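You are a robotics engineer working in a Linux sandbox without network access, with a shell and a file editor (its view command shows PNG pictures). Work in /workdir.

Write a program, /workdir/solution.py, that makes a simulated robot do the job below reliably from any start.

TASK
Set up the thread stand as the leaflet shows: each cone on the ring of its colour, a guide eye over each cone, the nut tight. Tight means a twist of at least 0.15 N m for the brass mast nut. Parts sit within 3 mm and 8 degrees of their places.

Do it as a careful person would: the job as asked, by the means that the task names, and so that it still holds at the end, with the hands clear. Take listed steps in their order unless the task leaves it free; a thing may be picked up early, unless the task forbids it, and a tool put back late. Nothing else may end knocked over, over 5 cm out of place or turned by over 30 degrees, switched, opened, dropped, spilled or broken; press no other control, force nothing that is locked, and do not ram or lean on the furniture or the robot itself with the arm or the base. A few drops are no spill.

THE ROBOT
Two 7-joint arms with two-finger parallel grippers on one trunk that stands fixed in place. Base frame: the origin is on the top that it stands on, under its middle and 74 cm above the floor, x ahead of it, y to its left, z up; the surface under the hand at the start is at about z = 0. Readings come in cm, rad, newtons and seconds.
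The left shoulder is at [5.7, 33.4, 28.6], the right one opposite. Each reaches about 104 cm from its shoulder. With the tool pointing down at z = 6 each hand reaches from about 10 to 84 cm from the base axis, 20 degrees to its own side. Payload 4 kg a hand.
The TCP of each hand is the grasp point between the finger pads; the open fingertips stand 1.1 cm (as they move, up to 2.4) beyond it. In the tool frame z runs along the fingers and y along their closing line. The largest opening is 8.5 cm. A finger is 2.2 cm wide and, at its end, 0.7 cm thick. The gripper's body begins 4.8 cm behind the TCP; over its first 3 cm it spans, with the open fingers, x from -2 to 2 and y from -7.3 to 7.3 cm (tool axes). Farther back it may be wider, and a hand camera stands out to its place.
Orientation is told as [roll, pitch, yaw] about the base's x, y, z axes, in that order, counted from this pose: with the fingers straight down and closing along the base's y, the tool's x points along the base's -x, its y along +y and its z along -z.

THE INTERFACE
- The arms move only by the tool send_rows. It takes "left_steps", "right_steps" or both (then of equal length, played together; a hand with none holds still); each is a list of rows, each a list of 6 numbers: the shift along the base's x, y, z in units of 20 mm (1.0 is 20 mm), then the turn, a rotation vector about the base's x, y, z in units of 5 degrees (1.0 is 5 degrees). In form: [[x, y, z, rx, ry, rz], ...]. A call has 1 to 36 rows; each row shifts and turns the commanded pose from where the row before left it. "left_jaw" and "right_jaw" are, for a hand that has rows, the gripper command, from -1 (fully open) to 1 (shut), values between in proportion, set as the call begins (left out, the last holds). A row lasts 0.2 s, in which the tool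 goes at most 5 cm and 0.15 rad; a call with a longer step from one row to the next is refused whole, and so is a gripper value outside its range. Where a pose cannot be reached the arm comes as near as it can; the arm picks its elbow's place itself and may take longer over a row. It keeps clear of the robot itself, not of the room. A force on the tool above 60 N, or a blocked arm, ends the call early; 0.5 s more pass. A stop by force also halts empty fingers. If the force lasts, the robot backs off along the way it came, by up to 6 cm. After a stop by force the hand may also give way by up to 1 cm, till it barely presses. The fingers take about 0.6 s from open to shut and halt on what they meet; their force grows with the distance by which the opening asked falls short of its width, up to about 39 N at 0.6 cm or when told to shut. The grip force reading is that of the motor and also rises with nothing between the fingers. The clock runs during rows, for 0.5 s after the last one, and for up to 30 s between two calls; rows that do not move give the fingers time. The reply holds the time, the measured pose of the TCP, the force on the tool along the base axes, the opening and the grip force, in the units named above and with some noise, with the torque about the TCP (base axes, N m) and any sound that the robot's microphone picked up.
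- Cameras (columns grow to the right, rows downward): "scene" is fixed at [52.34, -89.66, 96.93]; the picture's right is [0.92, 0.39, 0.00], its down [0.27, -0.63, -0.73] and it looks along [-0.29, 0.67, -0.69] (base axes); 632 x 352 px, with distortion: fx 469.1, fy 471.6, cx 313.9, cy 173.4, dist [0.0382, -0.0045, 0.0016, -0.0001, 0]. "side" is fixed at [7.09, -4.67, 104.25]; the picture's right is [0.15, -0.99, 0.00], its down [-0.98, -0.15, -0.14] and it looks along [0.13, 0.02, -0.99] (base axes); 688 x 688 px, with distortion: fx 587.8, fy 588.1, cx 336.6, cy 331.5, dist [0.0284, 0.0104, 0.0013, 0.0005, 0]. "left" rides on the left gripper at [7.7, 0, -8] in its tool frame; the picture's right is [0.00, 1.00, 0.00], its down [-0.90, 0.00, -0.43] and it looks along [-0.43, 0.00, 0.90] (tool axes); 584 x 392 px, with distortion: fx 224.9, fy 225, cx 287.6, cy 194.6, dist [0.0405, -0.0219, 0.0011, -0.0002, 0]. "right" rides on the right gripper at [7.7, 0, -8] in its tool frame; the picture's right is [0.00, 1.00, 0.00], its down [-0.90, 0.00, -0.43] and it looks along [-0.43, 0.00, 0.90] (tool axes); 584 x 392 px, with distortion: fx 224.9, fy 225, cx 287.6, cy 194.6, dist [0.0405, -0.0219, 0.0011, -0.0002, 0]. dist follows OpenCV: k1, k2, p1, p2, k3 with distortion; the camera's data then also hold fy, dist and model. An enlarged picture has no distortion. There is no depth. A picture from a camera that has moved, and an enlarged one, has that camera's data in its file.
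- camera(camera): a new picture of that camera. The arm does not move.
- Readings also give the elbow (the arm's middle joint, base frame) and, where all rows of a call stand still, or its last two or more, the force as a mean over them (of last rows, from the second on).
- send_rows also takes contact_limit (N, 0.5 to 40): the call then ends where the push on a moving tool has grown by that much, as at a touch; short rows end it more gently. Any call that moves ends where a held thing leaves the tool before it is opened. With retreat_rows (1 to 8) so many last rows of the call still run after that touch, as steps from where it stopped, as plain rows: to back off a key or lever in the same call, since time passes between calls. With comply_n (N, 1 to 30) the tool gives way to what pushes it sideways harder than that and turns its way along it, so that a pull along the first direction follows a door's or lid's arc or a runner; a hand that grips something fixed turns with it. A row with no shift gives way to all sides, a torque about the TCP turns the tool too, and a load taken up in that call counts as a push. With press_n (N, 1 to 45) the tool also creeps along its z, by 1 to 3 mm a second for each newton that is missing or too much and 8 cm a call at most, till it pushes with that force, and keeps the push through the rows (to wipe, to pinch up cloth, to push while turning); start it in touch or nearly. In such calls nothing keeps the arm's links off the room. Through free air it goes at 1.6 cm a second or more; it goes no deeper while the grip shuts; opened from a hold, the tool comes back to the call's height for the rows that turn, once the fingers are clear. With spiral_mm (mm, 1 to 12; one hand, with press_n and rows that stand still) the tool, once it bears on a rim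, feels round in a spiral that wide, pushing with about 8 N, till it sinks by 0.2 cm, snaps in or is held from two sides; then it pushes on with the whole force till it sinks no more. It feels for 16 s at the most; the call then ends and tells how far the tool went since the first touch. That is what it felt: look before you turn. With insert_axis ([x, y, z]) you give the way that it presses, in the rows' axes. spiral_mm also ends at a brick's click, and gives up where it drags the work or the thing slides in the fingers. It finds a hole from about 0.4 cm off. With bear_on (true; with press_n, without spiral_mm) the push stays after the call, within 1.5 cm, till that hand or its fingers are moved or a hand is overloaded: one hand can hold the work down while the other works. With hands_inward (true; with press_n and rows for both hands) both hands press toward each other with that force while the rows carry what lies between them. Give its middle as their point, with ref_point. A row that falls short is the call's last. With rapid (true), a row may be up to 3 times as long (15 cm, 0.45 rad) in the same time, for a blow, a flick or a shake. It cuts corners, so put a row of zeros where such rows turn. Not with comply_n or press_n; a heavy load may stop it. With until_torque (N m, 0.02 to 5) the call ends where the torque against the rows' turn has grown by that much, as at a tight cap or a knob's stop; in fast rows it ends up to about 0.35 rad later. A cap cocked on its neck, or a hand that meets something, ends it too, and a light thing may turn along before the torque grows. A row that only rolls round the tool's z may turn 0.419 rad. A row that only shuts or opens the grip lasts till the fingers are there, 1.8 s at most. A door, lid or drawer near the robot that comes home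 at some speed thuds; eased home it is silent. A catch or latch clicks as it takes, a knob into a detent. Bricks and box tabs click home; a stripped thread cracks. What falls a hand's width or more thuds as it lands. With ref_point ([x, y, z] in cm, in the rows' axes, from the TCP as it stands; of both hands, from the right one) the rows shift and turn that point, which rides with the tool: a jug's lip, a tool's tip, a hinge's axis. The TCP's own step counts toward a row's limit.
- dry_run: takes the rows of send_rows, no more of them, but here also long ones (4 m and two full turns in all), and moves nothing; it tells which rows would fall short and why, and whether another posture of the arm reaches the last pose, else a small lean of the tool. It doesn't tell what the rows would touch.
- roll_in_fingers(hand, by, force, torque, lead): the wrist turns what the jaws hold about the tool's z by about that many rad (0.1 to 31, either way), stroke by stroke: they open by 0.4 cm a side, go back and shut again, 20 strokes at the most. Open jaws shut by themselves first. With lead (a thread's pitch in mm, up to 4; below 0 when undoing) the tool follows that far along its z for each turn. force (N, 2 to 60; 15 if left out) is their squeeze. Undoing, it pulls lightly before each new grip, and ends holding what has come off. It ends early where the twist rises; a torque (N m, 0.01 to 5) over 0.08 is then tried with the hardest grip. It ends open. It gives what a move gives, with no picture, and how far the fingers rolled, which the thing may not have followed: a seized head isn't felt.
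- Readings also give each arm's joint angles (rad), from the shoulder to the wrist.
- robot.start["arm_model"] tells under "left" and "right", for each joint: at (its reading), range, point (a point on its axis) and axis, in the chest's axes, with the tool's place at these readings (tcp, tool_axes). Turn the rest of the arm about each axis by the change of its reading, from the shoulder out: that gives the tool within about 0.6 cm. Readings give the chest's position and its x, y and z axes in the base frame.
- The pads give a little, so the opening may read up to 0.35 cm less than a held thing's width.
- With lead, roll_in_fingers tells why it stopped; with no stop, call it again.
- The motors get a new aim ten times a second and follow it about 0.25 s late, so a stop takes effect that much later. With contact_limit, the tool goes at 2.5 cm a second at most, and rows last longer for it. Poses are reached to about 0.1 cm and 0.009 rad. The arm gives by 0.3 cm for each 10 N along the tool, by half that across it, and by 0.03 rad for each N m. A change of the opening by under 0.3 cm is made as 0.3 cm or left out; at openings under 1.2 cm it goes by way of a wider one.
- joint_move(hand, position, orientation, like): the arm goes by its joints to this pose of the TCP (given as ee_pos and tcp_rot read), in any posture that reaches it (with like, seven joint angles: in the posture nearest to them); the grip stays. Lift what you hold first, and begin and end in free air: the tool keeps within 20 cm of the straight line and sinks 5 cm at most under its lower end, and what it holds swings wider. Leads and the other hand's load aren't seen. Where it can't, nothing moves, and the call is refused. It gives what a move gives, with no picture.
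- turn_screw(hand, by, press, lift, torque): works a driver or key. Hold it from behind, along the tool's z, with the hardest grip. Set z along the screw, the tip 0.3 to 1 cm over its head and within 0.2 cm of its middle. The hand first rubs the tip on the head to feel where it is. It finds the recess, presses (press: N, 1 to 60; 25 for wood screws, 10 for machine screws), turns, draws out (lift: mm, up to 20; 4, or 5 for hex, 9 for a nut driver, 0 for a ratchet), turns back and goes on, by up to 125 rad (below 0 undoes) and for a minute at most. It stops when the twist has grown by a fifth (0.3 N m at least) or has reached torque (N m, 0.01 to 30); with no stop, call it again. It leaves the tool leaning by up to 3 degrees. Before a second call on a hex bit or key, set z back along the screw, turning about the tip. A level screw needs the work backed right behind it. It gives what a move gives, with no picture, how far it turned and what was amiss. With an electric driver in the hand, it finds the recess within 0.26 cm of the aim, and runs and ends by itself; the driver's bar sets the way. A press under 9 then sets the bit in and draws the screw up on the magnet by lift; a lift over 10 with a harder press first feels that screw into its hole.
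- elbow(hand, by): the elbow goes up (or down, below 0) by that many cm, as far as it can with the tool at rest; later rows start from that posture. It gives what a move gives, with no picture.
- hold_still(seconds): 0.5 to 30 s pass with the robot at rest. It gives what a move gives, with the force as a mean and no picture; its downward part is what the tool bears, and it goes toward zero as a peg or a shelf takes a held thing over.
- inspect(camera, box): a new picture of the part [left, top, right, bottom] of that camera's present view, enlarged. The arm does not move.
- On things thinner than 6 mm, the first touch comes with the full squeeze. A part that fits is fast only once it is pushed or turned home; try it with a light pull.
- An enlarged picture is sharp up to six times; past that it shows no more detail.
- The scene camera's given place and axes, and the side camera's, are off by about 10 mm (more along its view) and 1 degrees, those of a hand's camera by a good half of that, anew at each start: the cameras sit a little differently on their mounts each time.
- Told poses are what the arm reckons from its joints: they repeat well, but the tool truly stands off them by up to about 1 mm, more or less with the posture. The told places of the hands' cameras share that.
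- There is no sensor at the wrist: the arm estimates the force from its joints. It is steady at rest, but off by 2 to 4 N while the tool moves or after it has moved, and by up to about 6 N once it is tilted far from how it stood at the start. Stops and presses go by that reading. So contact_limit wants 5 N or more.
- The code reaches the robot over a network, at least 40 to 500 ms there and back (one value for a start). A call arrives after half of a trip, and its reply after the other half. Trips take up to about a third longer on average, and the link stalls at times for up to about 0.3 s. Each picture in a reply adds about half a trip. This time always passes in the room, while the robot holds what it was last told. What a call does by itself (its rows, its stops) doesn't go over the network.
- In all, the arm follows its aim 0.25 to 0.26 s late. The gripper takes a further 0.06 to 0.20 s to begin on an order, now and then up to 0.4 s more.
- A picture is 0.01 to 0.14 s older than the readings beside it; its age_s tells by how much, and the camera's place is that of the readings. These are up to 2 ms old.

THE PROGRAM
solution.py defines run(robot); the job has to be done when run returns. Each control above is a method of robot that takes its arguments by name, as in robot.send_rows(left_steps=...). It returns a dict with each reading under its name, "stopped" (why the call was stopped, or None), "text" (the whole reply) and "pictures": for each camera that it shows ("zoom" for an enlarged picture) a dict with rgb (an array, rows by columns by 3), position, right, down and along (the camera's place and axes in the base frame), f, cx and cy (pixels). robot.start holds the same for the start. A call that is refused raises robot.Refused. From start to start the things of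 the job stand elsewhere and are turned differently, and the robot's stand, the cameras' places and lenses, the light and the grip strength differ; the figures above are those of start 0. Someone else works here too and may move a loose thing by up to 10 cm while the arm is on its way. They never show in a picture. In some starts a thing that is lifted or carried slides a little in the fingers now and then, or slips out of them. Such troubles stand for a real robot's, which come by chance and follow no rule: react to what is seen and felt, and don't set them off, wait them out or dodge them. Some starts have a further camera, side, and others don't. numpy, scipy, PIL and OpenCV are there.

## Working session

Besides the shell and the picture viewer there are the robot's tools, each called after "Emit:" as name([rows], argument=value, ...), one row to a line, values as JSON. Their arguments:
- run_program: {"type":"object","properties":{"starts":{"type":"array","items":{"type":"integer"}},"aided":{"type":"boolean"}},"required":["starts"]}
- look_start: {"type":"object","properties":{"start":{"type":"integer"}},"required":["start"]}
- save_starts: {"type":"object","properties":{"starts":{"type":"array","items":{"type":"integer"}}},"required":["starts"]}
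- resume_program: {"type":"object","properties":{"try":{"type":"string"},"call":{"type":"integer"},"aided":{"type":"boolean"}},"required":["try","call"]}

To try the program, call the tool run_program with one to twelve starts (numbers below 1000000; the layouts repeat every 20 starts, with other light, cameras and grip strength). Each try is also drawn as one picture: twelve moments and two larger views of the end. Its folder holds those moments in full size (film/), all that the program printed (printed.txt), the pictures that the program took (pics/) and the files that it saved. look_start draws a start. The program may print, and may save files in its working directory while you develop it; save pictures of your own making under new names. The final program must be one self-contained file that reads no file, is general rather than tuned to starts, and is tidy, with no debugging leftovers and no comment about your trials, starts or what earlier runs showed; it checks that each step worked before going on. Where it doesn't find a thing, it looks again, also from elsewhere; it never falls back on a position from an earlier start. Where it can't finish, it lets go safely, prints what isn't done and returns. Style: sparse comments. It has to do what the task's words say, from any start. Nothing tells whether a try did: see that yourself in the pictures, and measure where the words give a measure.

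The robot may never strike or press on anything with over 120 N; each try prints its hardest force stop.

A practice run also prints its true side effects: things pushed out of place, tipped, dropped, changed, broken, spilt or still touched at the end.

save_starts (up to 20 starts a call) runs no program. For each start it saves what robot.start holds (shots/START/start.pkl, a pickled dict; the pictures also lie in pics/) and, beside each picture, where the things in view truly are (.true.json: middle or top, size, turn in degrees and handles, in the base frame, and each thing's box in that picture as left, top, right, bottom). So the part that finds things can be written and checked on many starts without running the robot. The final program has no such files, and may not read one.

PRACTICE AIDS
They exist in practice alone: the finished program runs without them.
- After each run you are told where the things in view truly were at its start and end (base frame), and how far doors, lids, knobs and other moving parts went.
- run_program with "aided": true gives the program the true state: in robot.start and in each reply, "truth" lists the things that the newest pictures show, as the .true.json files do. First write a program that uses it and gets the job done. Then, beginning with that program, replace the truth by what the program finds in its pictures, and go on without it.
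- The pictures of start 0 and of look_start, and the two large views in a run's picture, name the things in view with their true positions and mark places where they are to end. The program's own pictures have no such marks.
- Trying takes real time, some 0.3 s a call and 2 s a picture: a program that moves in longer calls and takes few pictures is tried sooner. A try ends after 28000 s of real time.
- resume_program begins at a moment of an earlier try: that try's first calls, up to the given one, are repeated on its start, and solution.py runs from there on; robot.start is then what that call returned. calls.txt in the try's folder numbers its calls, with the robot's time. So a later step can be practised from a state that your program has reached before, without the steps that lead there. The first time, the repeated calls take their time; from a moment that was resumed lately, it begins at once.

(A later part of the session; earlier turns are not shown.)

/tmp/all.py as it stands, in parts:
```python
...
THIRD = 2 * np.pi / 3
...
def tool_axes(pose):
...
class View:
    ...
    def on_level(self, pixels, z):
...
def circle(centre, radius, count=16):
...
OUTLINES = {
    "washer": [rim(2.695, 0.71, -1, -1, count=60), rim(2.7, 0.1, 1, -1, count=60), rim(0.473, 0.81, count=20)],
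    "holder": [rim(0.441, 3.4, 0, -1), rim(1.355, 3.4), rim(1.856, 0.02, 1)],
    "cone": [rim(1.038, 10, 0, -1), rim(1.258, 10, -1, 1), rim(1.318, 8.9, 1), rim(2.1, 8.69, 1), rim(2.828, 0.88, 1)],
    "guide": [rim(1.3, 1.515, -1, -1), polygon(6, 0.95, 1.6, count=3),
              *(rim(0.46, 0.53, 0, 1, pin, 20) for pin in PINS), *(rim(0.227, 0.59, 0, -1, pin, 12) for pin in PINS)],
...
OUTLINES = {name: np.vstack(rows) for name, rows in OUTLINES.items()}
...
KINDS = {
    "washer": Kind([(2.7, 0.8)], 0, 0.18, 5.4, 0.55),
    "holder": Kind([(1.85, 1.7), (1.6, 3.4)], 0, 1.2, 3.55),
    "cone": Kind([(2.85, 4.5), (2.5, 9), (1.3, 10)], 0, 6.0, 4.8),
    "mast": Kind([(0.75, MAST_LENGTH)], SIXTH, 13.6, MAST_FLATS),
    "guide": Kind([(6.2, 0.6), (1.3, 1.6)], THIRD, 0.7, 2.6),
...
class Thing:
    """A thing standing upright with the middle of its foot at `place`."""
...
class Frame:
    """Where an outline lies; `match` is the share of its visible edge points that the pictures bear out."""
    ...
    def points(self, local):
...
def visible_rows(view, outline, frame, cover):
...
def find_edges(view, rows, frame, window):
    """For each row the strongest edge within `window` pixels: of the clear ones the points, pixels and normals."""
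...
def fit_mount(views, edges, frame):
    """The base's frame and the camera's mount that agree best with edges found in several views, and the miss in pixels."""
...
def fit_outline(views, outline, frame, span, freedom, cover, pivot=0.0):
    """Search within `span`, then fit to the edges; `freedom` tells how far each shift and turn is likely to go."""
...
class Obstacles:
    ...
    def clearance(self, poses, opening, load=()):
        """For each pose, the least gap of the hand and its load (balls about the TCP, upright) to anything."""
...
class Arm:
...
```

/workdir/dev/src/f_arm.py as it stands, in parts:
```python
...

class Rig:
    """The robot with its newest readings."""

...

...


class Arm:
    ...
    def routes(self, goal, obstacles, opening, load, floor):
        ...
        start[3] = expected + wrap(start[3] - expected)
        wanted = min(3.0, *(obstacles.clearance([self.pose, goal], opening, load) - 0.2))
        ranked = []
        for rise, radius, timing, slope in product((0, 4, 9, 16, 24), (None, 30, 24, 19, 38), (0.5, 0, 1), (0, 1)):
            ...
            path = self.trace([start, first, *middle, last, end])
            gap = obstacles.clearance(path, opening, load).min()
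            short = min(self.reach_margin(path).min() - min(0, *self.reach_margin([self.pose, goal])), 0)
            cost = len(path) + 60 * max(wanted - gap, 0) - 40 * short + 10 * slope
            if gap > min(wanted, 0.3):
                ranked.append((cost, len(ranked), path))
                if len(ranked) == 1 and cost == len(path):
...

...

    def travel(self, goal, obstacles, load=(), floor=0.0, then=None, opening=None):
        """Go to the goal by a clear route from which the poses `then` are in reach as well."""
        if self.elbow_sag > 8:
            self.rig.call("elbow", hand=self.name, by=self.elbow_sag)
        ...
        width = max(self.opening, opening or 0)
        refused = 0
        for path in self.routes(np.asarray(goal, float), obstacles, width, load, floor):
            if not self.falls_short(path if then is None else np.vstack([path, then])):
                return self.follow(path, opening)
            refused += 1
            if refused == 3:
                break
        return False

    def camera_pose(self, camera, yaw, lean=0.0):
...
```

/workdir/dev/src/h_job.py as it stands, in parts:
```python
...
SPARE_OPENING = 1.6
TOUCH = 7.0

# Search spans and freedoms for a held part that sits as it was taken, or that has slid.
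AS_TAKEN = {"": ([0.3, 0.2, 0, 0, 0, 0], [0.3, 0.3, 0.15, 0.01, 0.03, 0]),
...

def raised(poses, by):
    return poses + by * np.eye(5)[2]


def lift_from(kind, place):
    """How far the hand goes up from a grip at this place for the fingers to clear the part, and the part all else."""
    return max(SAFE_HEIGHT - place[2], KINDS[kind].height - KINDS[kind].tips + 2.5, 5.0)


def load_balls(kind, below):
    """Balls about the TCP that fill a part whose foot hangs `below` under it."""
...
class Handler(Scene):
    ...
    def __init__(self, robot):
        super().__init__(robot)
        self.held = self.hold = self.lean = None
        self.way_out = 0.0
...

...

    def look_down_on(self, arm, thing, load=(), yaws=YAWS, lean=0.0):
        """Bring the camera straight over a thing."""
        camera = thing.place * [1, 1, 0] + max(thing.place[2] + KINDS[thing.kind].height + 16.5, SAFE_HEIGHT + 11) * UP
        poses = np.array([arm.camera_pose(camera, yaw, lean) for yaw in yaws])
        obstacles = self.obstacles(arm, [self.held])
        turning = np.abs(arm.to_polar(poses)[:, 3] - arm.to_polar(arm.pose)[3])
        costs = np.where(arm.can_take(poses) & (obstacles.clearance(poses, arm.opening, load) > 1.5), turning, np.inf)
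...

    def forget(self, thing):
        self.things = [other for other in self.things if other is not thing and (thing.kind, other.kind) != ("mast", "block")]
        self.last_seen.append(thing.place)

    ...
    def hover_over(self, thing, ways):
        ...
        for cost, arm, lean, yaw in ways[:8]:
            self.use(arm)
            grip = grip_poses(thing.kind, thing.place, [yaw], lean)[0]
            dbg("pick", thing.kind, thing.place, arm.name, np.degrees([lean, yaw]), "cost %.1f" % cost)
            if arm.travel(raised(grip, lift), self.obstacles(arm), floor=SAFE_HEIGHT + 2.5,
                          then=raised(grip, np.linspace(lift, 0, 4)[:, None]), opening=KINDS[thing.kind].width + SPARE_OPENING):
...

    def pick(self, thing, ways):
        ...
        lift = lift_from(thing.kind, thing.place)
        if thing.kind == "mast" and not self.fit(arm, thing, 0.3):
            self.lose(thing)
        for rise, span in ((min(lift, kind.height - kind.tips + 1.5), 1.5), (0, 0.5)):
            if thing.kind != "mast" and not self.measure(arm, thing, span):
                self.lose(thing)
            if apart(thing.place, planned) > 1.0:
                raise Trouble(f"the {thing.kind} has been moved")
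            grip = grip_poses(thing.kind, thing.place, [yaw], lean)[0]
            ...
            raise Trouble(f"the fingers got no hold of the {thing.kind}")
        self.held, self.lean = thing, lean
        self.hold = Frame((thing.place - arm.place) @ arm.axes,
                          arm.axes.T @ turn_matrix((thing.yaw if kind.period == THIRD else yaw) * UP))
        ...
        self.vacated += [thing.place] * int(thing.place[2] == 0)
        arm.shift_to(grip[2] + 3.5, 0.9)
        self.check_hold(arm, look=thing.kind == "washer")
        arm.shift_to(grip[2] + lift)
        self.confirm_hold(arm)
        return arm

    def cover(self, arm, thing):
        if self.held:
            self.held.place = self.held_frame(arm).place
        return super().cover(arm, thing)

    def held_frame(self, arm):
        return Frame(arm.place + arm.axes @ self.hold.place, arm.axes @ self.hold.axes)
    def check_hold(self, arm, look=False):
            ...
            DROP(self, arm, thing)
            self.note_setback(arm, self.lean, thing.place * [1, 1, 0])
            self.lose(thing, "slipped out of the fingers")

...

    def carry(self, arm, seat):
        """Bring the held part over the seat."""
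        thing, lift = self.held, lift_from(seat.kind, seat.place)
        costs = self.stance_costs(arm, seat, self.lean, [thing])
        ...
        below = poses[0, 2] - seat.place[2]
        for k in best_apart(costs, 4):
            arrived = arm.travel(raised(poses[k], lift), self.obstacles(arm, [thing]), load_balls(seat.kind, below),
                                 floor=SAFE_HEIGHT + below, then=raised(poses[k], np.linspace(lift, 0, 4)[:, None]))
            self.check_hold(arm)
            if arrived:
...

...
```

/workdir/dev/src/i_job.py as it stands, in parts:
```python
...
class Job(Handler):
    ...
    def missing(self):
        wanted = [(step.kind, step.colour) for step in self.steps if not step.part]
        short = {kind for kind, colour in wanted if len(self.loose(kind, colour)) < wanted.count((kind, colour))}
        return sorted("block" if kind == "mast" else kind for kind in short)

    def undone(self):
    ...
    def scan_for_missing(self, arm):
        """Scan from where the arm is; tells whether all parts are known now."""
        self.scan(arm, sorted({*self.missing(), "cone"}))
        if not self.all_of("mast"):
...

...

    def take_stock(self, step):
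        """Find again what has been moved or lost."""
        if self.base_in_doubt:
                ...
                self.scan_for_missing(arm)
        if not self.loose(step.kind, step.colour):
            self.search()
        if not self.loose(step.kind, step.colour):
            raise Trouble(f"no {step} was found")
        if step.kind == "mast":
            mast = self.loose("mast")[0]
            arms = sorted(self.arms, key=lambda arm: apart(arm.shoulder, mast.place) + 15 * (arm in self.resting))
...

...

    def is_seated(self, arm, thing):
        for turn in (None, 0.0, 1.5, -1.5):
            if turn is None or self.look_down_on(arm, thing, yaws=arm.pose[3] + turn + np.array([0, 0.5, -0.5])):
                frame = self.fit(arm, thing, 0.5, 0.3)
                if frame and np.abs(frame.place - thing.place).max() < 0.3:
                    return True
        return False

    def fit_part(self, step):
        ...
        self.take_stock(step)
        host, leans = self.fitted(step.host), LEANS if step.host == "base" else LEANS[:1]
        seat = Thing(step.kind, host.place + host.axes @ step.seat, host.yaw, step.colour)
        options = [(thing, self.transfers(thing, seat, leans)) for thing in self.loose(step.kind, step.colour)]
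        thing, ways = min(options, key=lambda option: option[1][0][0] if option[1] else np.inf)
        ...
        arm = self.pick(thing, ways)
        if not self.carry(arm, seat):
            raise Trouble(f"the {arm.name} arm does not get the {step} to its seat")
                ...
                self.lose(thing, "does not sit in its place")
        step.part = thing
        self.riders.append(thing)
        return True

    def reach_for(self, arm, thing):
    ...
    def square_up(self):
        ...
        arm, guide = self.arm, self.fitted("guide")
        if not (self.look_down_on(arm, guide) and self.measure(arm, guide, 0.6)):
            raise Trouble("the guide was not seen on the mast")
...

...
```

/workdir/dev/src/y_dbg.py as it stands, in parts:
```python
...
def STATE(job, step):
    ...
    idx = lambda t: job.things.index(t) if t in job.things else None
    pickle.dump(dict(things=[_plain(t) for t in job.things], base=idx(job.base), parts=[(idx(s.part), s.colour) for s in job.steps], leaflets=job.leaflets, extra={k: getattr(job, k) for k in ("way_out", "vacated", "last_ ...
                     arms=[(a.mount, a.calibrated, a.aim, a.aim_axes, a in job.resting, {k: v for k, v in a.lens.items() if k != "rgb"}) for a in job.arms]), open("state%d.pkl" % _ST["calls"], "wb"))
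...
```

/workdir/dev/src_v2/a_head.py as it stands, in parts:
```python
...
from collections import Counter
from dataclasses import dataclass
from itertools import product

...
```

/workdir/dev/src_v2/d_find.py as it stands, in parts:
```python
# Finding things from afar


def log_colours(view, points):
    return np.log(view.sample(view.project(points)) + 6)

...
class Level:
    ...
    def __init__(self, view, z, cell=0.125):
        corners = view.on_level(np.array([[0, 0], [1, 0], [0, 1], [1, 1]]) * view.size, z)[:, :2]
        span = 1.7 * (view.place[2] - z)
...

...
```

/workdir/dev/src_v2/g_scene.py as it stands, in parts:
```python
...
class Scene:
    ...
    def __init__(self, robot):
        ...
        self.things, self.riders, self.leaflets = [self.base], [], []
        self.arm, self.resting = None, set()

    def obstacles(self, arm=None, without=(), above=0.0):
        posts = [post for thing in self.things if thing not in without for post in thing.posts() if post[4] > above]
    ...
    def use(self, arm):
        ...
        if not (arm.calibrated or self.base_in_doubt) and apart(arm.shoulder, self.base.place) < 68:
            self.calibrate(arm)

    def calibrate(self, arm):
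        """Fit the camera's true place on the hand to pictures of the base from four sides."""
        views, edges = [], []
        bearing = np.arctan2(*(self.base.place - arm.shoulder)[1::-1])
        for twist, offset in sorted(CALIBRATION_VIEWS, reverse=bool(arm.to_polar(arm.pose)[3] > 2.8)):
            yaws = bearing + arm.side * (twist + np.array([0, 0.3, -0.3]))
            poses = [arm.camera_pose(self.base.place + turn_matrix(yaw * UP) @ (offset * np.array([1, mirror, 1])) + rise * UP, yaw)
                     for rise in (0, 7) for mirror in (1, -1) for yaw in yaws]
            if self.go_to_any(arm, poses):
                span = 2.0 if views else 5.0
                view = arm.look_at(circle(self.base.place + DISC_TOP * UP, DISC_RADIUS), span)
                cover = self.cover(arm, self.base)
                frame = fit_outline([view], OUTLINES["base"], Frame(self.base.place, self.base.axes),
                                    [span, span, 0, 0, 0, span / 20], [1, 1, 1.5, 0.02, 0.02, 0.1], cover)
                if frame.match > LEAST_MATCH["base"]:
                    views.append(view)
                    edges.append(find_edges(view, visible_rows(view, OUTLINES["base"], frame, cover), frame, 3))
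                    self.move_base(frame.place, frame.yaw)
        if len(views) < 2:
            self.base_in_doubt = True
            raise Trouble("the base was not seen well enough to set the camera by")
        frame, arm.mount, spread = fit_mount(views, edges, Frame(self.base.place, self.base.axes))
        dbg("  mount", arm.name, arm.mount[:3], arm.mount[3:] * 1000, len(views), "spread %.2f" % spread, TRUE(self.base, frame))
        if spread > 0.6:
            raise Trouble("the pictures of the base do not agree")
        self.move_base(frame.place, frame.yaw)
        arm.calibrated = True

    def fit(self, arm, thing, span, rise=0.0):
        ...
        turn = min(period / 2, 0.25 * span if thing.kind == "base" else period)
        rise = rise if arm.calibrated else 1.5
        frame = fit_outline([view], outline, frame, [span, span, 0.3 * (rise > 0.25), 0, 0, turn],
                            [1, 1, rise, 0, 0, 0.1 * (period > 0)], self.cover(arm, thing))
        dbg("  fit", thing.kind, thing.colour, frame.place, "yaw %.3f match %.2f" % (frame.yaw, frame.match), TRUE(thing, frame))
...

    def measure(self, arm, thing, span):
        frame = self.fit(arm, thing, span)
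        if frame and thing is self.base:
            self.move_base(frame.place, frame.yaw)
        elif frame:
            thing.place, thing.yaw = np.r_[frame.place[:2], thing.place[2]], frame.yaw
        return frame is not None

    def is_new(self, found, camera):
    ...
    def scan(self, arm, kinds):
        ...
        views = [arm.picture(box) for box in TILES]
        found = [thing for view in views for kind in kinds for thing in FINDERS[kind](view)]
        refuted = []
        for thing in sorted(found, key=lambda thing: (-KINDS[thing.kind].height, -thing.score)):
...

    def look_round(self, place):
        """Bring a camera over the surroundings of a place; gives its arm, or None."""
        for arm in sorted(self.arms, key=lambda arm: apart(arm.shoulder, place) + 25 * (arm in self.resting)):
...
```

View /tmp/a.png

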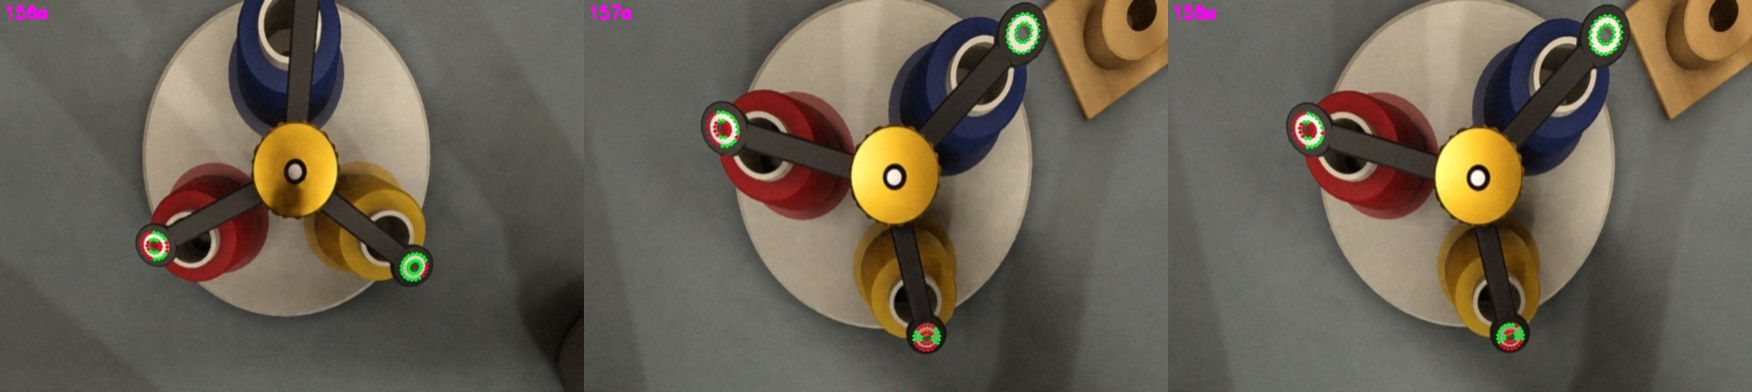

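```bash
cd /workdir/dev; cp -r src src_v3; cat ed.py; python3 - <<'E'
from ed import sub
sub('a_head.py',("from itertools import product","from itertools import islice, product"))
sub('f_arm.py',
("""        wanted = min(3.0, *(obstacles.clearance([self.pose, goal], opening, load) - 0.2))
""","""        ends = np.array([self.pose, goal])
        least = min(0.3, *(obstacles.clearance(ends, opening, load) - 0.2))
        wanted = min(3.0, *(obstacles.clearance(at_height(ends, np.maximum(ends[:, 2], floor)), opening, load) - 0.2))
"""),
("""            gap = obstacles.clearance(path, opening, load).min()
            short = min(self.reach_margin(path).min() - min(0, *self.reach_margin([self.pose, goal])), 0)
            cost = len(path) + 60 * max(wanted - gap, 0) - 40 * short + 10 * slope
            if gap > min(wanted, 0.3):
""","""            gaps = obstacles.clearance(path, opening, load)
            short = min(self.reach_margin(path).min() - min(0, *self.reach_margin(ends)), 0)
            cost = len(path) + 60 * (wanted - gaps[path[:, 2] > floor - 0.1].min(initial=wanted)) - 40 * short + 10 * slope
            if gaps.min() > least:
"""),
("""    def travel(self, goal, obstacles, load=(), floor=0.0, then=None, opening=None):
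        \"\"\"Go to the goal by a clear route from which the poses `then` are in reach as well.\"\"\"
""","""    def travel(self, goal, obstacles, load=(), floor=0.0, then=None, opening=None, reshape=None):
        \"\"\"Go to the goal by a clear route, reshaped if that is in reach, from which the poses `then` are in reach too.\"\"\"
"""),
("""        refused = 0
        for path in self.routes(np.asarray(goal, float), obstacles, width, load, floor):
            if not self.falls_short(path if then is None else np.vstack([path, then])):
                return self.follow(path, opening)
            refused += 1
            if refused == 3:
                break
        return False
""","""        for route in islice(self.routes(np.asarray(goal, float), obstacles, width, load, floor), 3):
            for path in (reshape(route), route) if reshape else (route,):
                if not self.falls_short(path if then is None else np.vstack([path, then])):
                    return self.follow(path, opening)
        return False
"""),
("""class Rig:
""","""def raised(poses, by):
    return poses + by * np.eye(5)[2]


def at_height(poses, z):
    return np.c_[poses[:, :2], z, poses[:, 3:]]


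class Rig:
"""))
sub('g_scene.py',
("""        self.arm, self.resting = None, set()
""","""        self.arm, self.resting = None, set()
        self.scanned = []
"""),
("""            self.calibrate(arm)

    def calibrate(self, arm):
        \"\"\"Fit the camera's true place on the hand to pictures of the base from four sides.\"\"\"
        views, edges = [], []
        bearing = np.arctan2(*(self.base.place - arm.shoulder)[1::-1])
""","""            if not self.calibrate(arm, self.base, 5.0):
                self.base_in_doubt = True
                raise Trouble("the base was not seen well enough to set the camera by")

    def calibrate(self, arm, thing, span):
        \"\"\"Fit the camera's true place on the hand to pictures of a thing from four sides; tells whether they agree.\"\"\"
        views, edges, outline = [], [], OUTLINES[thing.kind]
        bearing = np.arctan2(*(thing.place - arm.shoulder)[1::-1])
"""),
("arm.camera_pose(self.base.place + turn_matrix(yaw","arm.camera_pose(thing.place + turn_matrix(yaw"),
("""                span = 2.0 if views else 5.0
                view = arm.look_at(circle(self.base.place + DISC_TOP * UP, DISC_RADIUS), span)
                cover = self.cover(arm, self.base)
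                frame = fit_outline([view], OUTLINES["base"], Frame(self.base.place, self.base.axes),
                                    [span, span, 0, 0, 0, span / 20], [1, 1, 1.5, 0.02, 0.02, 0.1], cover)
                if frame.match > LEAST_MATCH["base"]:
                    views.append(view)
                    edges.append(find_edges(view, visible_rows(view, OUTLINES["base"], frame, cover), frame, 3))
                    self.move_base(frame.place, frame.yaw)
        if len(views) < 2:
            self.base_in_doubt = True
            raise Trouble("the base was not seen well enough to set the camera by")
        frame, arm.mount, spread = fit_mount(views, edges, Frame(self.base.place, self.base.axes))
        dbg("  mount", arm.name, arm.mount[:3], arm.mount[3:] * 1000, len(views), "spread %.2f" % spread, TRUE(self.base, frame))
        if spread > 0.6:
            raise Trouble("the pictures of the base do not agree")
        self.move_base(frame.place, frame.yaw)
        arm.calibrated = True
""","""                frame, cover = Frame(thing.place, thing.axes), self.cover(arm, thing)
                view = arm.look_at(frame.points(outline[:, :3]), span)
                turning = float(KINDS[thing.kind].period > 0)
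                frame = fit_outline([view], outline, frame, [span, span, 0.6 * (span < 3), 0, 0, turning * span / 20],
                                    [1, 1, 1.5, 0.02, 0.02, turning / 10], cover)
                dbg("  calibration view", thing.kind, "match %.2f" % frame.match, TRUE(thing, frame))
                if frame.match > LEAST_MATCH.get(thing.kind, 0.62):
                    views.append(view)
                    edges.append(find_edges(view, visible_rows(view, outline, frame, cover), frame, 3))
                    self.note(thing, frame)
                    span = 2.0
        if len(views) >= 2:
            frame, mount, spread = fit_mount(views, edges, Frame(thing.place, thing.axes))
            dbg("  mount", arm.name, mount[:3], mount[3:] * 1000, len(views), "spread %.2f" % spread, TRUE(thing, frame))
            if spread < 0.6:
                self.note(thing, frame)
                arm.mount, arm.calibrated = mount, True
        return arm.calibrated
"""),
("""        rise = rise if arm.calibrated else 1.5
        frame = fit_outline([view], outline, frame, [span, span, 0.3 * (rise > 0.25), 0, 0, turn],
""","""        depth, rise = (0.3 * (rise > 0.25), rise) if arm.calibrated else (1.2, 1.5)
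        frame = fit_outline([view], outline, frame, [span, span, depth, 0, 0, turn],
"""),
("""    def measure(self, arm, thing, span):
        frame = self.fit(arm, thing, span)
        if frame and thing is self.base:
            self.move_base(frame.place, frame.yaw)
        elif frame:
            thing.place, thing.yaw = np.r_[frame.place[:2], thing.place[2]], frame.yaw
        return frame is not None
""","""    def note(self, thing, frame):
        if thing is self.base:
            self.move_base(frame.place, frame.yaw)
        else:
            thing.place, thing.yaw = np.r_[frame.place[:2], thing.place[2]], frame.yaw

    def measure(self, arm, thing, span, rise=0.0):
        frame = self.fit(arm, thing, span, rise)
        if frame:
            self.note(thing, frame)
        return frame is not None
"""),
("""        found = [thing for view in views for kind in kinds for thing in FINDERS[kind](view)]
""","""        self.scanned += [view.on_level(view.size * CORNERS, KINDS["cone"].height)[:, :2].astype(np.float32) for view in views]
        found = [thing for view in views for kind in kinds for thing in FINDERS[kind](view)]
"""),
("""    def look_round(self, place):
""","""    def is_scanned(self, points):
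        return all(any(cv2.pointPolygonTest(area, (x, y), False) >= 0 for area in self.scanned) for x, y, _ in points)

    def look_round(self, place):
"""))
sub('d_find.py',("np.array([[0, 0], [1, 0], [0, 1], [1, 1]]) * view.size","view.size * CORNERS"),
("""# Finding things from afar

""","""# Finding things from afar

CORNERS = np.array([[0, 0], [1, 0], [1, 1], [0, 1]])

"""))
sub('h_job.py',
("""def raised(poses, by):
    return poses + by * np.eye(5)[2]


""",""),
("TOUCH = 7.0\n","TOUCH = 7.0\nCARRY_HEIGHT = 4.5\n"),
("self.held = self.hold = self.lean = None","self.held = self.hold = self.lean = self.origin = None"),
("""    def look_down_on(self, arm, thing, load=(), yaws=YAWS, lean=0.0):
        \"\"\"Bring the camera straight over a thing.\"\"\"
""","""    def look_down_on(self, arm, thing, load=(), yaws=YAWS, lean=0.0, turn=0.0):
        \"\"\"Bring the camera straight over a thing, with the hand turned by about `turn`.\"\"\"
"""),
("turning = np.abs(arm.to_polar(poses)[:, 3] - arm.to_polar(arm.pose)[3])","turning = np.abs(arm.to_polar(poses)[:, 3] - arm.to_polar(arm.pose)[3] - turn)"),
("""    def forget(self, thing):
""","""    def seen_from_above(self, arm, thing, test):
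        \"\"\"Whether the test passes in one of three views down on the thing.\"\"\"
        return any(self.look_down_on(arm, thing, turn=turn) and test(arm, thing) for turn in (0, 1.5, -3))

    def forget(self, thing):
"""),
("""            self.use(arm)
            grip = grip_poses(""","""            self.use(arm)
            if not arm.calibrated and thing.kind != "mast":
                self.calibrate(arm, thing, 1.5)
            grip = grip_poses("""),
("""        if thing.kind == "mast" and not self.fit(arm, thing, 0.3):
            self.lose(thing)
        for rise, span in ((min(lift, kind.height - kind.tips + 1.5), 1.5), (0, 0.5)):
            if thing.kind != "mast" and not self.measure(arm, thing, span):
                self.lose(thing)
""","""        for rise, span in ((min(lift, kind.height - kind.tips + 1.5), 1.5), (0, 0.5)):
            if not (self.measure(arm, thing, span) if thing.kind != "mast" else not rise or self.fit(arm, thing, 0.3)):
                self.note_setback(arm, lean, thing.place)
                self.lose(thing)
"""),
("""        self.held, self.lean = thing, lean
""","""        self.held, self.lean, self.origin = thing, lean, replace(thing)
"""),
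("""        arm.shift_to(grip[2] + 3.5, 0.9)
        self.check_hold(arm, look=thing.kind == "washer")
        arm.shift_to(grip[2] + lift)
        self.confirm_hold(arm)
        return arm
""","""        arm.shift_to(grip[2] + CARRY_HEIGHT, 0.9)
        if thing.kind == "washer":
            self.check_hold(arm, look=True)
        else:
            self.confirm_hold(arm)
        return arm
"""),
("""            self.note_setback(arm, self.lean, thing.place * [1, 1, 0])
""","""            arm.set_jaws(KINDS[thing.kind].width + SPARE_OPENING)
            self.note_setback(arm, self.lean, thing.place * [1, 1, 0])
"""),
("""    def carry(self, arm, seat):
        \"\"\"Bring the held part over the seat.\"\"\"
""","""    def let_down(self, arm, route, obstacles, load, lowest):
        \"\"\"The route lowered wherever the table is known to be free, so that a part that slips has not far to fall.\"\"\"
        path = np.vstack([arm.pose, route])
        heights = path[:, 2].copy()
        free = np.array([0 < k < len(route) and self.is_scanned(circle(pose[:3], 7, 8)) for k, pose in enumerate(path)])
        for z in np.arange(lowest, heights.max())[::-1]:
            trial = at_height(path, np.minimum(path[:, 2], z))
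            free &= (obstacles.clearance(trial, arm.opening, load) > 2.5) & (arm.reach_margin(trial) > 1)
            heights[free] = trial[free, 2]
        rows_apart = np.abs(np.arange(len(path)) - np.arange(len(path))[:, None])
        path = at_height(path, np.minimum(path[:, 2], (heights - 3 * np.maximum(rows_apart - 1, 0)).max(1)))
        moving = np.abs(wrap(np.diff(path, axis=0))).max(1) > 0.002
        dbg("    let down", path[1:][moving, 2] - lowest + CARRY_HEIGHT)
        return path[1:][moving] if moving.any() else route

    def carry(self, arm, seat, above=CARRY_HEIGHT):
        \"\"\"Bring the held part over the seat.\"\"\"
"""),
("""        for k in best_apart(costs, 4):
            arrived = arm.travel(raised(poses[k], lift), self.obstacles(arm, [thing]), load_balls(seat.kind, below),
                                 floor=SAFE_HEIGHT + below, then=raised(poses[k], np.linspace(lift, 0, 4)[:, None]))
""","""        obstacles, load = self.obstacles(arm, [thing]), load_balls(seat.kind, below)
        for k in best_apart(costs, 4):
            arrived = arm.travel(raised(poses[k], above), obstacles, load, floor=SAFE_HEIGHT + below,
                                 then=raised(poses[k], np.linspace(0, lift, 4)[:, None]),
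                                 reshape=lambda route: self.let_down(arm, route, obstacles, load, CARRY_HEIGHT + below))
"""))
sub('a_head.py',("from dataclasses import dataclass","from dataclasses import dataclass, replace"))
sub('i_job.py',
("""        short = {kind for kind, colour in wanted if len(self.loose(kind, colour)) < wanted.count((kind, colour))}
        return sorted("block" if kind == "mast" else kind for kind in short)
""","""        return {kind for kind, colour in wanted if len(self.loose(kind, colour)) < wanted.count((kind, colour))}

    def seat_of(self, step):
        host = self.fitted(step.host)
        return Thing(step.kind, host.place + host.axes @ step.seat, host.yaw, step.colour)

    def tick_off(self, step, part):
        step.part = part
        self.riders.append(part)
"""),
("""self.scan(arm, sorted({*self.missing(), "cone"}))""","""self.scan(arm, sorted("block" if kind == "mast" else kind for kind in self.missing() | {"cone"}))"""),
("""    def take_stock(self, step):
""","""    def check_seats(self, kind):
        \"\"\"A part that has slipped out may have fallen on to a seat.\"\"\"
        arm = self.look_round(self.base.place)
        for step in self.steps:
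            if arm and step.kind == kind and not step.part and self.sits(arm, self.seat_of(step)):
                self.things.append(self.seat_of(step))
                self.tick_off(step, self.things[-1])
                dbg("  found on its seat:", str(step))

    def take_stock(self, step):
"""),
("""        if not self.loose(step.kind, step.colour):
            self.search()
        if not self.loose(step.kind, step.colour):
            raise Trouble(f"no {step} was found")
        if step.kind == "mast":
""","""        if step.kind in self.missing():
            self.check_seats(step.kind)
        if step.kind in self.missing():
            self.search()
        if not (step.part or self.loose(step.kind, step.colour)):
            raise Trouble(f"no {step} was found")
        if step.kind == "mast" and not step.part:
"""),
("""    def is_seated(self, arm, thing):
        for turn in (None, 0.0, 1.5, -1.5):
            if turn is None or self.look_down_on(arm, thing, yaws=arm.pose[3] + turn + np.array([0, 0.5, -0.5])):
                frame = self.fit(arm, thing, 0.5, 0.3)
                if frame and np.abs(frame.place - thing.place).max() < 0.3:
                    return True
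        return False
""","""    def sits(self, arm, thing):
        frame = self.fit(arm, thing, 0.5, 0.3)
        return bool(frame) and np.abs(frame.place - thing.place).max() < 0.3

    def is_seated(self, arm, thing):
        return self.sits(arm, thing) or self.seen_from_above(arm, thing, self.sits)
"""),
("""        host, leans = self.fitted(step.host), LEANS if step.host == "base" else LEANS[:1]
        seat = Thing(step.kind, host.place + host.axes @ step.seat, host.yaw, step.colour)
""","""        if step.part:
            return True
        seat, leans = self.seat_of(step), LEANS if step.host == "base" else LEANS[:1]
"""),
("if not self.carry(arm, seat):","if not self.carry(arm, seat, max(CARRY_HEIGHT, step.entry + 1.5)):"),
("""        step.part = thing
        self.riders.append(thing)
        return True
""","""        self.tick_off(step, thing)
        return True
"""),
("if not (self.look_down_on(arm, guide) and self.measure(arm, guide, 0.6)):","if not self.seen_from_above(arm, guide, lambda arm, guide: self.measure(arm, guide, 0.6, 0.3)):"),
("""        if self.held:
            self.put_aside(self.arm, self.free_spots(self.held))
""","""        if self.held:
            self.check_hold(self.arm)
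            self.note_setback(self.arm, self.lean, self.origin.place)
            self.put_aside(self.arm, [self.origin, *self.free_spots(self.held)])
"""))
sub('y_dbg.py',('("way_out", "vacated",','("way_out", "scanned", "vacated",'))
E
python3 build.py; sed -n 1,60p t_reach.py
```

```text
def sub(p,*pairs):
    p='/workdir/dev/src/'+p
    s=open(p).read()
    for a,b in pairs:
        assert s.count(a)==1,(p,a,s.count(a))
        s=s.replace(a,b)
    open(p,'w').write(s)
1776 lines
import sys,pickle,time; sys.path.insert(0,'/workdir/dev')
from data import *; from layouts import layout
S=src(); S.update(STATE=lambda *a:None); globals().update({k:v for k,v in S.items() if not k.startswith('__')})
NAMES={'felt washer':'washer','cone holder':'holder','thread cone':'cone','thread guide':'guide','brass mast nut':'nut','mast block':'block','stand base':'base','stand mast':'mast'}
class R:
    Refused=Exception
def make(n):
    r=R(); r.start=pickle.load(open('/workdir/shots/%d/start.pkl'%n,'rb')); job=Job(r); job.things=[]
    for t in layout(n):
        k=next((v for a,v in NAMES.items() if t['name'].endswith(a)),None); yaw=np.radians(t['yaw']+90); c=np.array(t['centre'],float)
        if t['name']=='leaflet': job.leaflets=[(*(c-9.65*heading(yaw))[:2],yaw)]
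        if k:
            p=c*[1,1,0]+(0.8*UP if k=='mast' else 0)
            if k=='guide': p=p-1.4*heading(yaw)
            job.things.append(Thing(k,p,yaw if KINDS[k].period else 0,t['name'].split()[0] if k=='cone' else ''))
    job.base=job.all_of('base')[0]
    for s,c in zip([s for s in job.steps if s.kind=='cone'],('blue','red','yellow')): s.colour=c
    return job
if __name__=='__main__':
  for n in map(int,sys.argv[1:]) if sys.argv[1:] else range(20):
    job=make(n); out=[]; t0=time.time()
    for step in job.steps:
        host=job.fitted(step.host); seat=Thing(step.kind,host.place+host.axes@step.seat,host.yaw,step.colour)
        leans=LEANS if step.host=='base' else LEANS[:1]
        options=[(t,job.transfers(t,seat,leans)) for t in job.loose(step.kind,step.colour)]
        thing,ways=min(options,key=lambda o:o[1][0][0] if o[1] else np.inf)
        if ways: out.append('%s%s%d/%.0f'%(step.kind[0],ways[0][1].name[0].upper(),round(np.degrees(ways[0][2])),ways[0][0]))
        else:
            c=[(job.stance_costs(a,thing,l).min()+9*abs(l),a.name[0],round(np.degrees(l))) for a in job.arms for l in LEANS]
            out.append('%s:RELAY(%.0f,%s,%d)'%(step.kind,*min(c)))
        thing.place,thing.yaw=seat.place,seat.yaw; step.part=thing; job.riders.append(thing)
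    print(n,' '.join(out),'%.0fs'%(time.time()-t0),flush=True)
```

```bash
cd /workdir/dev; python3 - <<'E'
from ed import sub
sub('h_job.py',
("""        for rise, span in ((min(lift, kind.height - kind.tips + 1.5), 1.5), (0, 0.5)):
            if not (self.measure(arm, thing, span) if thing.kind != "mast" else not rise or self.fit(arm, thing, 0.3)):
""","""        if thing.kind == "mast" and not self.fit(arm, thing, 0.3):
            self.lose(thing)
        for rise, span in ((min(lift, kind.height - kind.tips + 1.5), 1.5), (0, 0.5)):
            if thing.kind != "mast" and not self.measure(arm, thing, span):
"""))
E
python3 build.py; cat > /tmp/t_low.py <<'E'
import sys; sys.path.insert(0,'/workdir/dev')
from t_reach import *
S['dbg']=lambda *a: print(*[np.round(x,1) if isinstance(x,np.ndarray) else x for x in a])
for n in (0,3,16):
    job=make(n); job.scanned=[np.array([[-50,-90],[90,-90],[90,90],[-50,90]],np.float32)]
    for step in job.steps:
        seat=job.seat_of(step); leans=LEANS if step.host=='base' else LEANS[:1]
        options=[(t,job.transfers(t,seat,leans)) for t in job.loose(step.kind,step.colour)]
        thing,ways=min(options,key=lambda o:o[1][0][0] if o[1] else np.inf)
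        if ways:
            _,arm,lean,yaw=ways[0]; grip=grip_poses(thing.kind,thing.place,[yaw],lean)[0]
            p=raised(grip,4.5); arm.aim,arm.aim_axes=p[:3],tool_axes(p)
            job.held,job.lean=thing,lean
            job.hold=Frame((thing.place-grip[:3])@tool_axes(grip),tool_axes(grip).T@turn_matrix((thing.yaw if KINDS[thing.kind].period==THIRD else yaw)*UP))
            job.rig.readings=dict(job.rig.readings); job.rig.readings[arm.name+'_joint angles']=[0]*6+[np.pi-0.3-arm.to_polar(p)[3]]; job.rig.readings[arm.name+'_opening']=KINDS[thing.kind].width
            def follow(path,opening=None,arm=arm):
                r=np.array(arm.rows(path)); print('   ',str(step),arm.name,'max step',np.linalg.norm(r[:,:3],axis=1).max().round(2)*2,np.radians(5*np.linalg.norm(r[:,3:],axis=1).max()).round(3),'n',len(r),'%.2fs'%(time.process_time()-t0)); return True
            arm.follow=follow; arm.falls_short=lambda p:False; job.check_hold=lambda a:None
            type(arm).elbow_sag=0; type(arm).balls=lambda s:[]
            t0=time.process_time(); print(job.carry(arm,seat,max(4.5,step.entry+1.5)),end='')
        thing.place,thing.yaw=seat.place,seat.yaw; job.tick_off(step,thing); job.held=None
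E
python3 /tmp/t_low.py 2>&1 | tr -s ' ' | tr -d '\n' | sed 's/True/\n/g' | cut -c1-230
```

```text
1778 lines
 let down [4.5 7.5 8.5 8.5 8.5 8.5 8.5 8.5 6.9] washer right max step 4.26 0.131 n 9 0.05s
 let down [4.5 4.5 4.5 4.5 4.5 5.5 8.5 8.5 8.5 6.9] washer right max step 4.44 0.029 n 10 0.04s
 let down [ 7.8 11.1 14.4 17.7 21. 24.3 27.6 30.9 34.2 36.5 36.5 36.5 34.5 32.5 29.5 26.5 23.5 20.5 17.5 14.5 11.5 8.5 8.5 8.5 8.5 8.5 6.9] washer right max step 3.86 0.131 n 27 0.37s
 let down [4.5 5.5 5.5 8.5 8.5 8.5 6.9] holder left max step 4.08 0.044 n 7 0.03s
 let down [5.5 5.5 4.5 5.5 8.5 8.5 8.5 6.9] holder left max step 4.14 0.065 n 8 0.03s
 let down [4.5 4.5 4.5 4.5 4.5 4.5 5.5 8.5 8.5 8.5 6.9] holder left max step 4.36 0.026 n 11 0.03s
 let down [ 6.5 9.5 12.5 13.5 13.5 13.5 13.5 13.5 12.5 9.5 8.5 8.5 7.1] blue cone left max step 4.34 0.029 n 13 0.05s
 let down [ 5.5 8.5 11.5 13.5 13.5 15.5 15.5 15.5 15.5 15.5 13.5 10.5 8.5 7.1] red cone left max step 3.72 0.016 n 14 0.28s
 let down [ 7.5 10.5 13.5 15.5 15.5 15.5 15.5 15.5 14.5 11.5 8.5 7.1] yellow cone left max step 4.18 0.073 n 12 0.23s
 let down [ 6.5 8.5 11.5 14.5 15.5 15.5 15.5 15.5 13.5 11.7 8.8 5.9] mast left max step 4.38 0.003 n 12 0.24s
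 let down [ 8. 11.5 11.5 14.5 17.5 20.5 21.9 21.9 21.9 21.9] guide left max step 4.52 0.002 n 10 0.04s
 let down [ 5.5 8.5 11.5 14.5 17.5 20.5 21.5 22.5 24.2 24.2] nut right max step 4.38 0.026 n 10 0.04s
 let down [4.5 4.5 6.5 8.5 8.5 8.5 6.9] washer right max step 3.8 0.003 n 7 0.03s
 let down [4.5 5.5 5.5 5.5 5.5 5.5 5.5 8.5 8.5 8.5 6.9] washer left max step 4.42 0.129 n 11 0.03s
 let down [ 7.5 10.5 13.5 13.5 13.5 10.5 8.5 8.5 8.5 8.5 8.5 8.5 6.9] washer right max step 4.32 0.031 n 13 0.03s
 let down [ 6.5 9.5 10.5 10.5 10.5 7.5 8.5 8.5 8.5 6.9] holder left max step 4.36 0.068 n 10 0.03s
 let down [ 7.5 10.5 10.5 10.5 10.5 8.5 8.5 8.5 8.5 8.5 6.9] holder left max step 4.48 0.041 n 11 0.03s
 let down [4.5 5.5 8.5 8.5 8.5 6.9] holder right max step 4.34 0.082 n 6 0.03s
 let down [ 6.5 9.5 12.5 13.5 13.5 13.5 13.5 12.5 9.5 8.5 7.1] blue cone left max step 4.54 0.096 n 11 0.03s
 let down [ 7.5 10.5 13.5 13.5 13.5 13.5 13.5 10.5 8.5 7.1] red cone left max step 4.36 0.021 n 10 0.22s
 let down [ 7.5 10.5 13.5 15.5 15.5 15.5 15.5 15.5 13.5 10.5 8.5 7.1] yellow cone right max step 4.36 0.019 n 12 0.24s
 let down [ 6.5 8.5 11.5 14.5 15.5 15.5 15.5 15.5 13.5 11.7 8.8 5.9] mast left max step 4.42 0.006 n 12 0.24s
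 let down [ 6.9 9.9 12.9 15.9 18.9 21.9 21.9 21.9 21.9] guide left max step 4.56 0.066 n 9 0.05s
 let down [ 5.5 8.5 11.5 14.5 17.5 20.5 21.5 22.5 24.2 24.2] nut right max step 4.5 0.063 n 10 0.04s
 let down [4.5 4.5 6.5 8.5 8.5 8.5 6.9] washer right max step 3.44 0.128 n 7 0.03s
 let down [ 7.5 10.5 13.5 13.5 13.5 10.5 8.5 8.5 8.5 6.9] washer right max step 4.3 0.09 n 10 0.03s
 let down [ 7.5 10.5 13.5 13.5 10.5 7.5 8.5 8.5 8.5 8.5 8.5 8.5 6.9] washer right max step 4.46 0.118 n 13 0.03s
 let down [ 4.5 4.5 5.5 5.5 5.5 8.5 8.5 8.5 10.5 10.5 10.5 10.5 10.2 6.9] holder left max step 4.36 0.064 n 14 0.03s
 let down [4.5 4.5 4.5 4.5 6.5 8.5 8.5 8.5 8.5 8.5 8.5 6.9] holder left max step 3.7 0.046 n 12 0.03s
 let down [ 7.5 10.5 13.5 13.5 10.5 8.5 8.5 8.5 6.9] holder right max step 4.0 0.03 n 9 0.03s
 let down [ 7.5 10.5 12.5 12.5 12.5 12.5 10.5 8.5 8.5 8.5 7.1] blue cone left max step 4.0 0.089 n 11 0.03s
 let down [ 7.5 10.5 12.5 15.5 15.5 15.5 15.5 15.5 14.5 11.5 8.5 7.1] red cone left max step 4.56 0.002 n 12 0.22s
 let down [ 5.5 8.5 11.5 14.5 15.5 15.5 15.5 15.5 15.5 14.5 11.5 8.5 7.1] yellow cone left max step 4.42 0.089 n 13 0.23s
 let down [ 6.5 8.5 11.5 14.5 15.5 15.5 15.5 15.5 13.5 11.7 8.8 5.9] mast left max step 4.52 0.007 n 12 0.23s
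 let down [ 7.5 10.5 12.5 15.5 18.5 21.5 21.9 21.9 21.9 21.9] guide left max step 4.52 0.057 n 10 0.04s
 let down [ 5.5 8.5 11.5 14.5 17.5 20.5 21.5 22.5 24.2 24.2] nut left max step 4.58 0.075 n 10 0.04s
```

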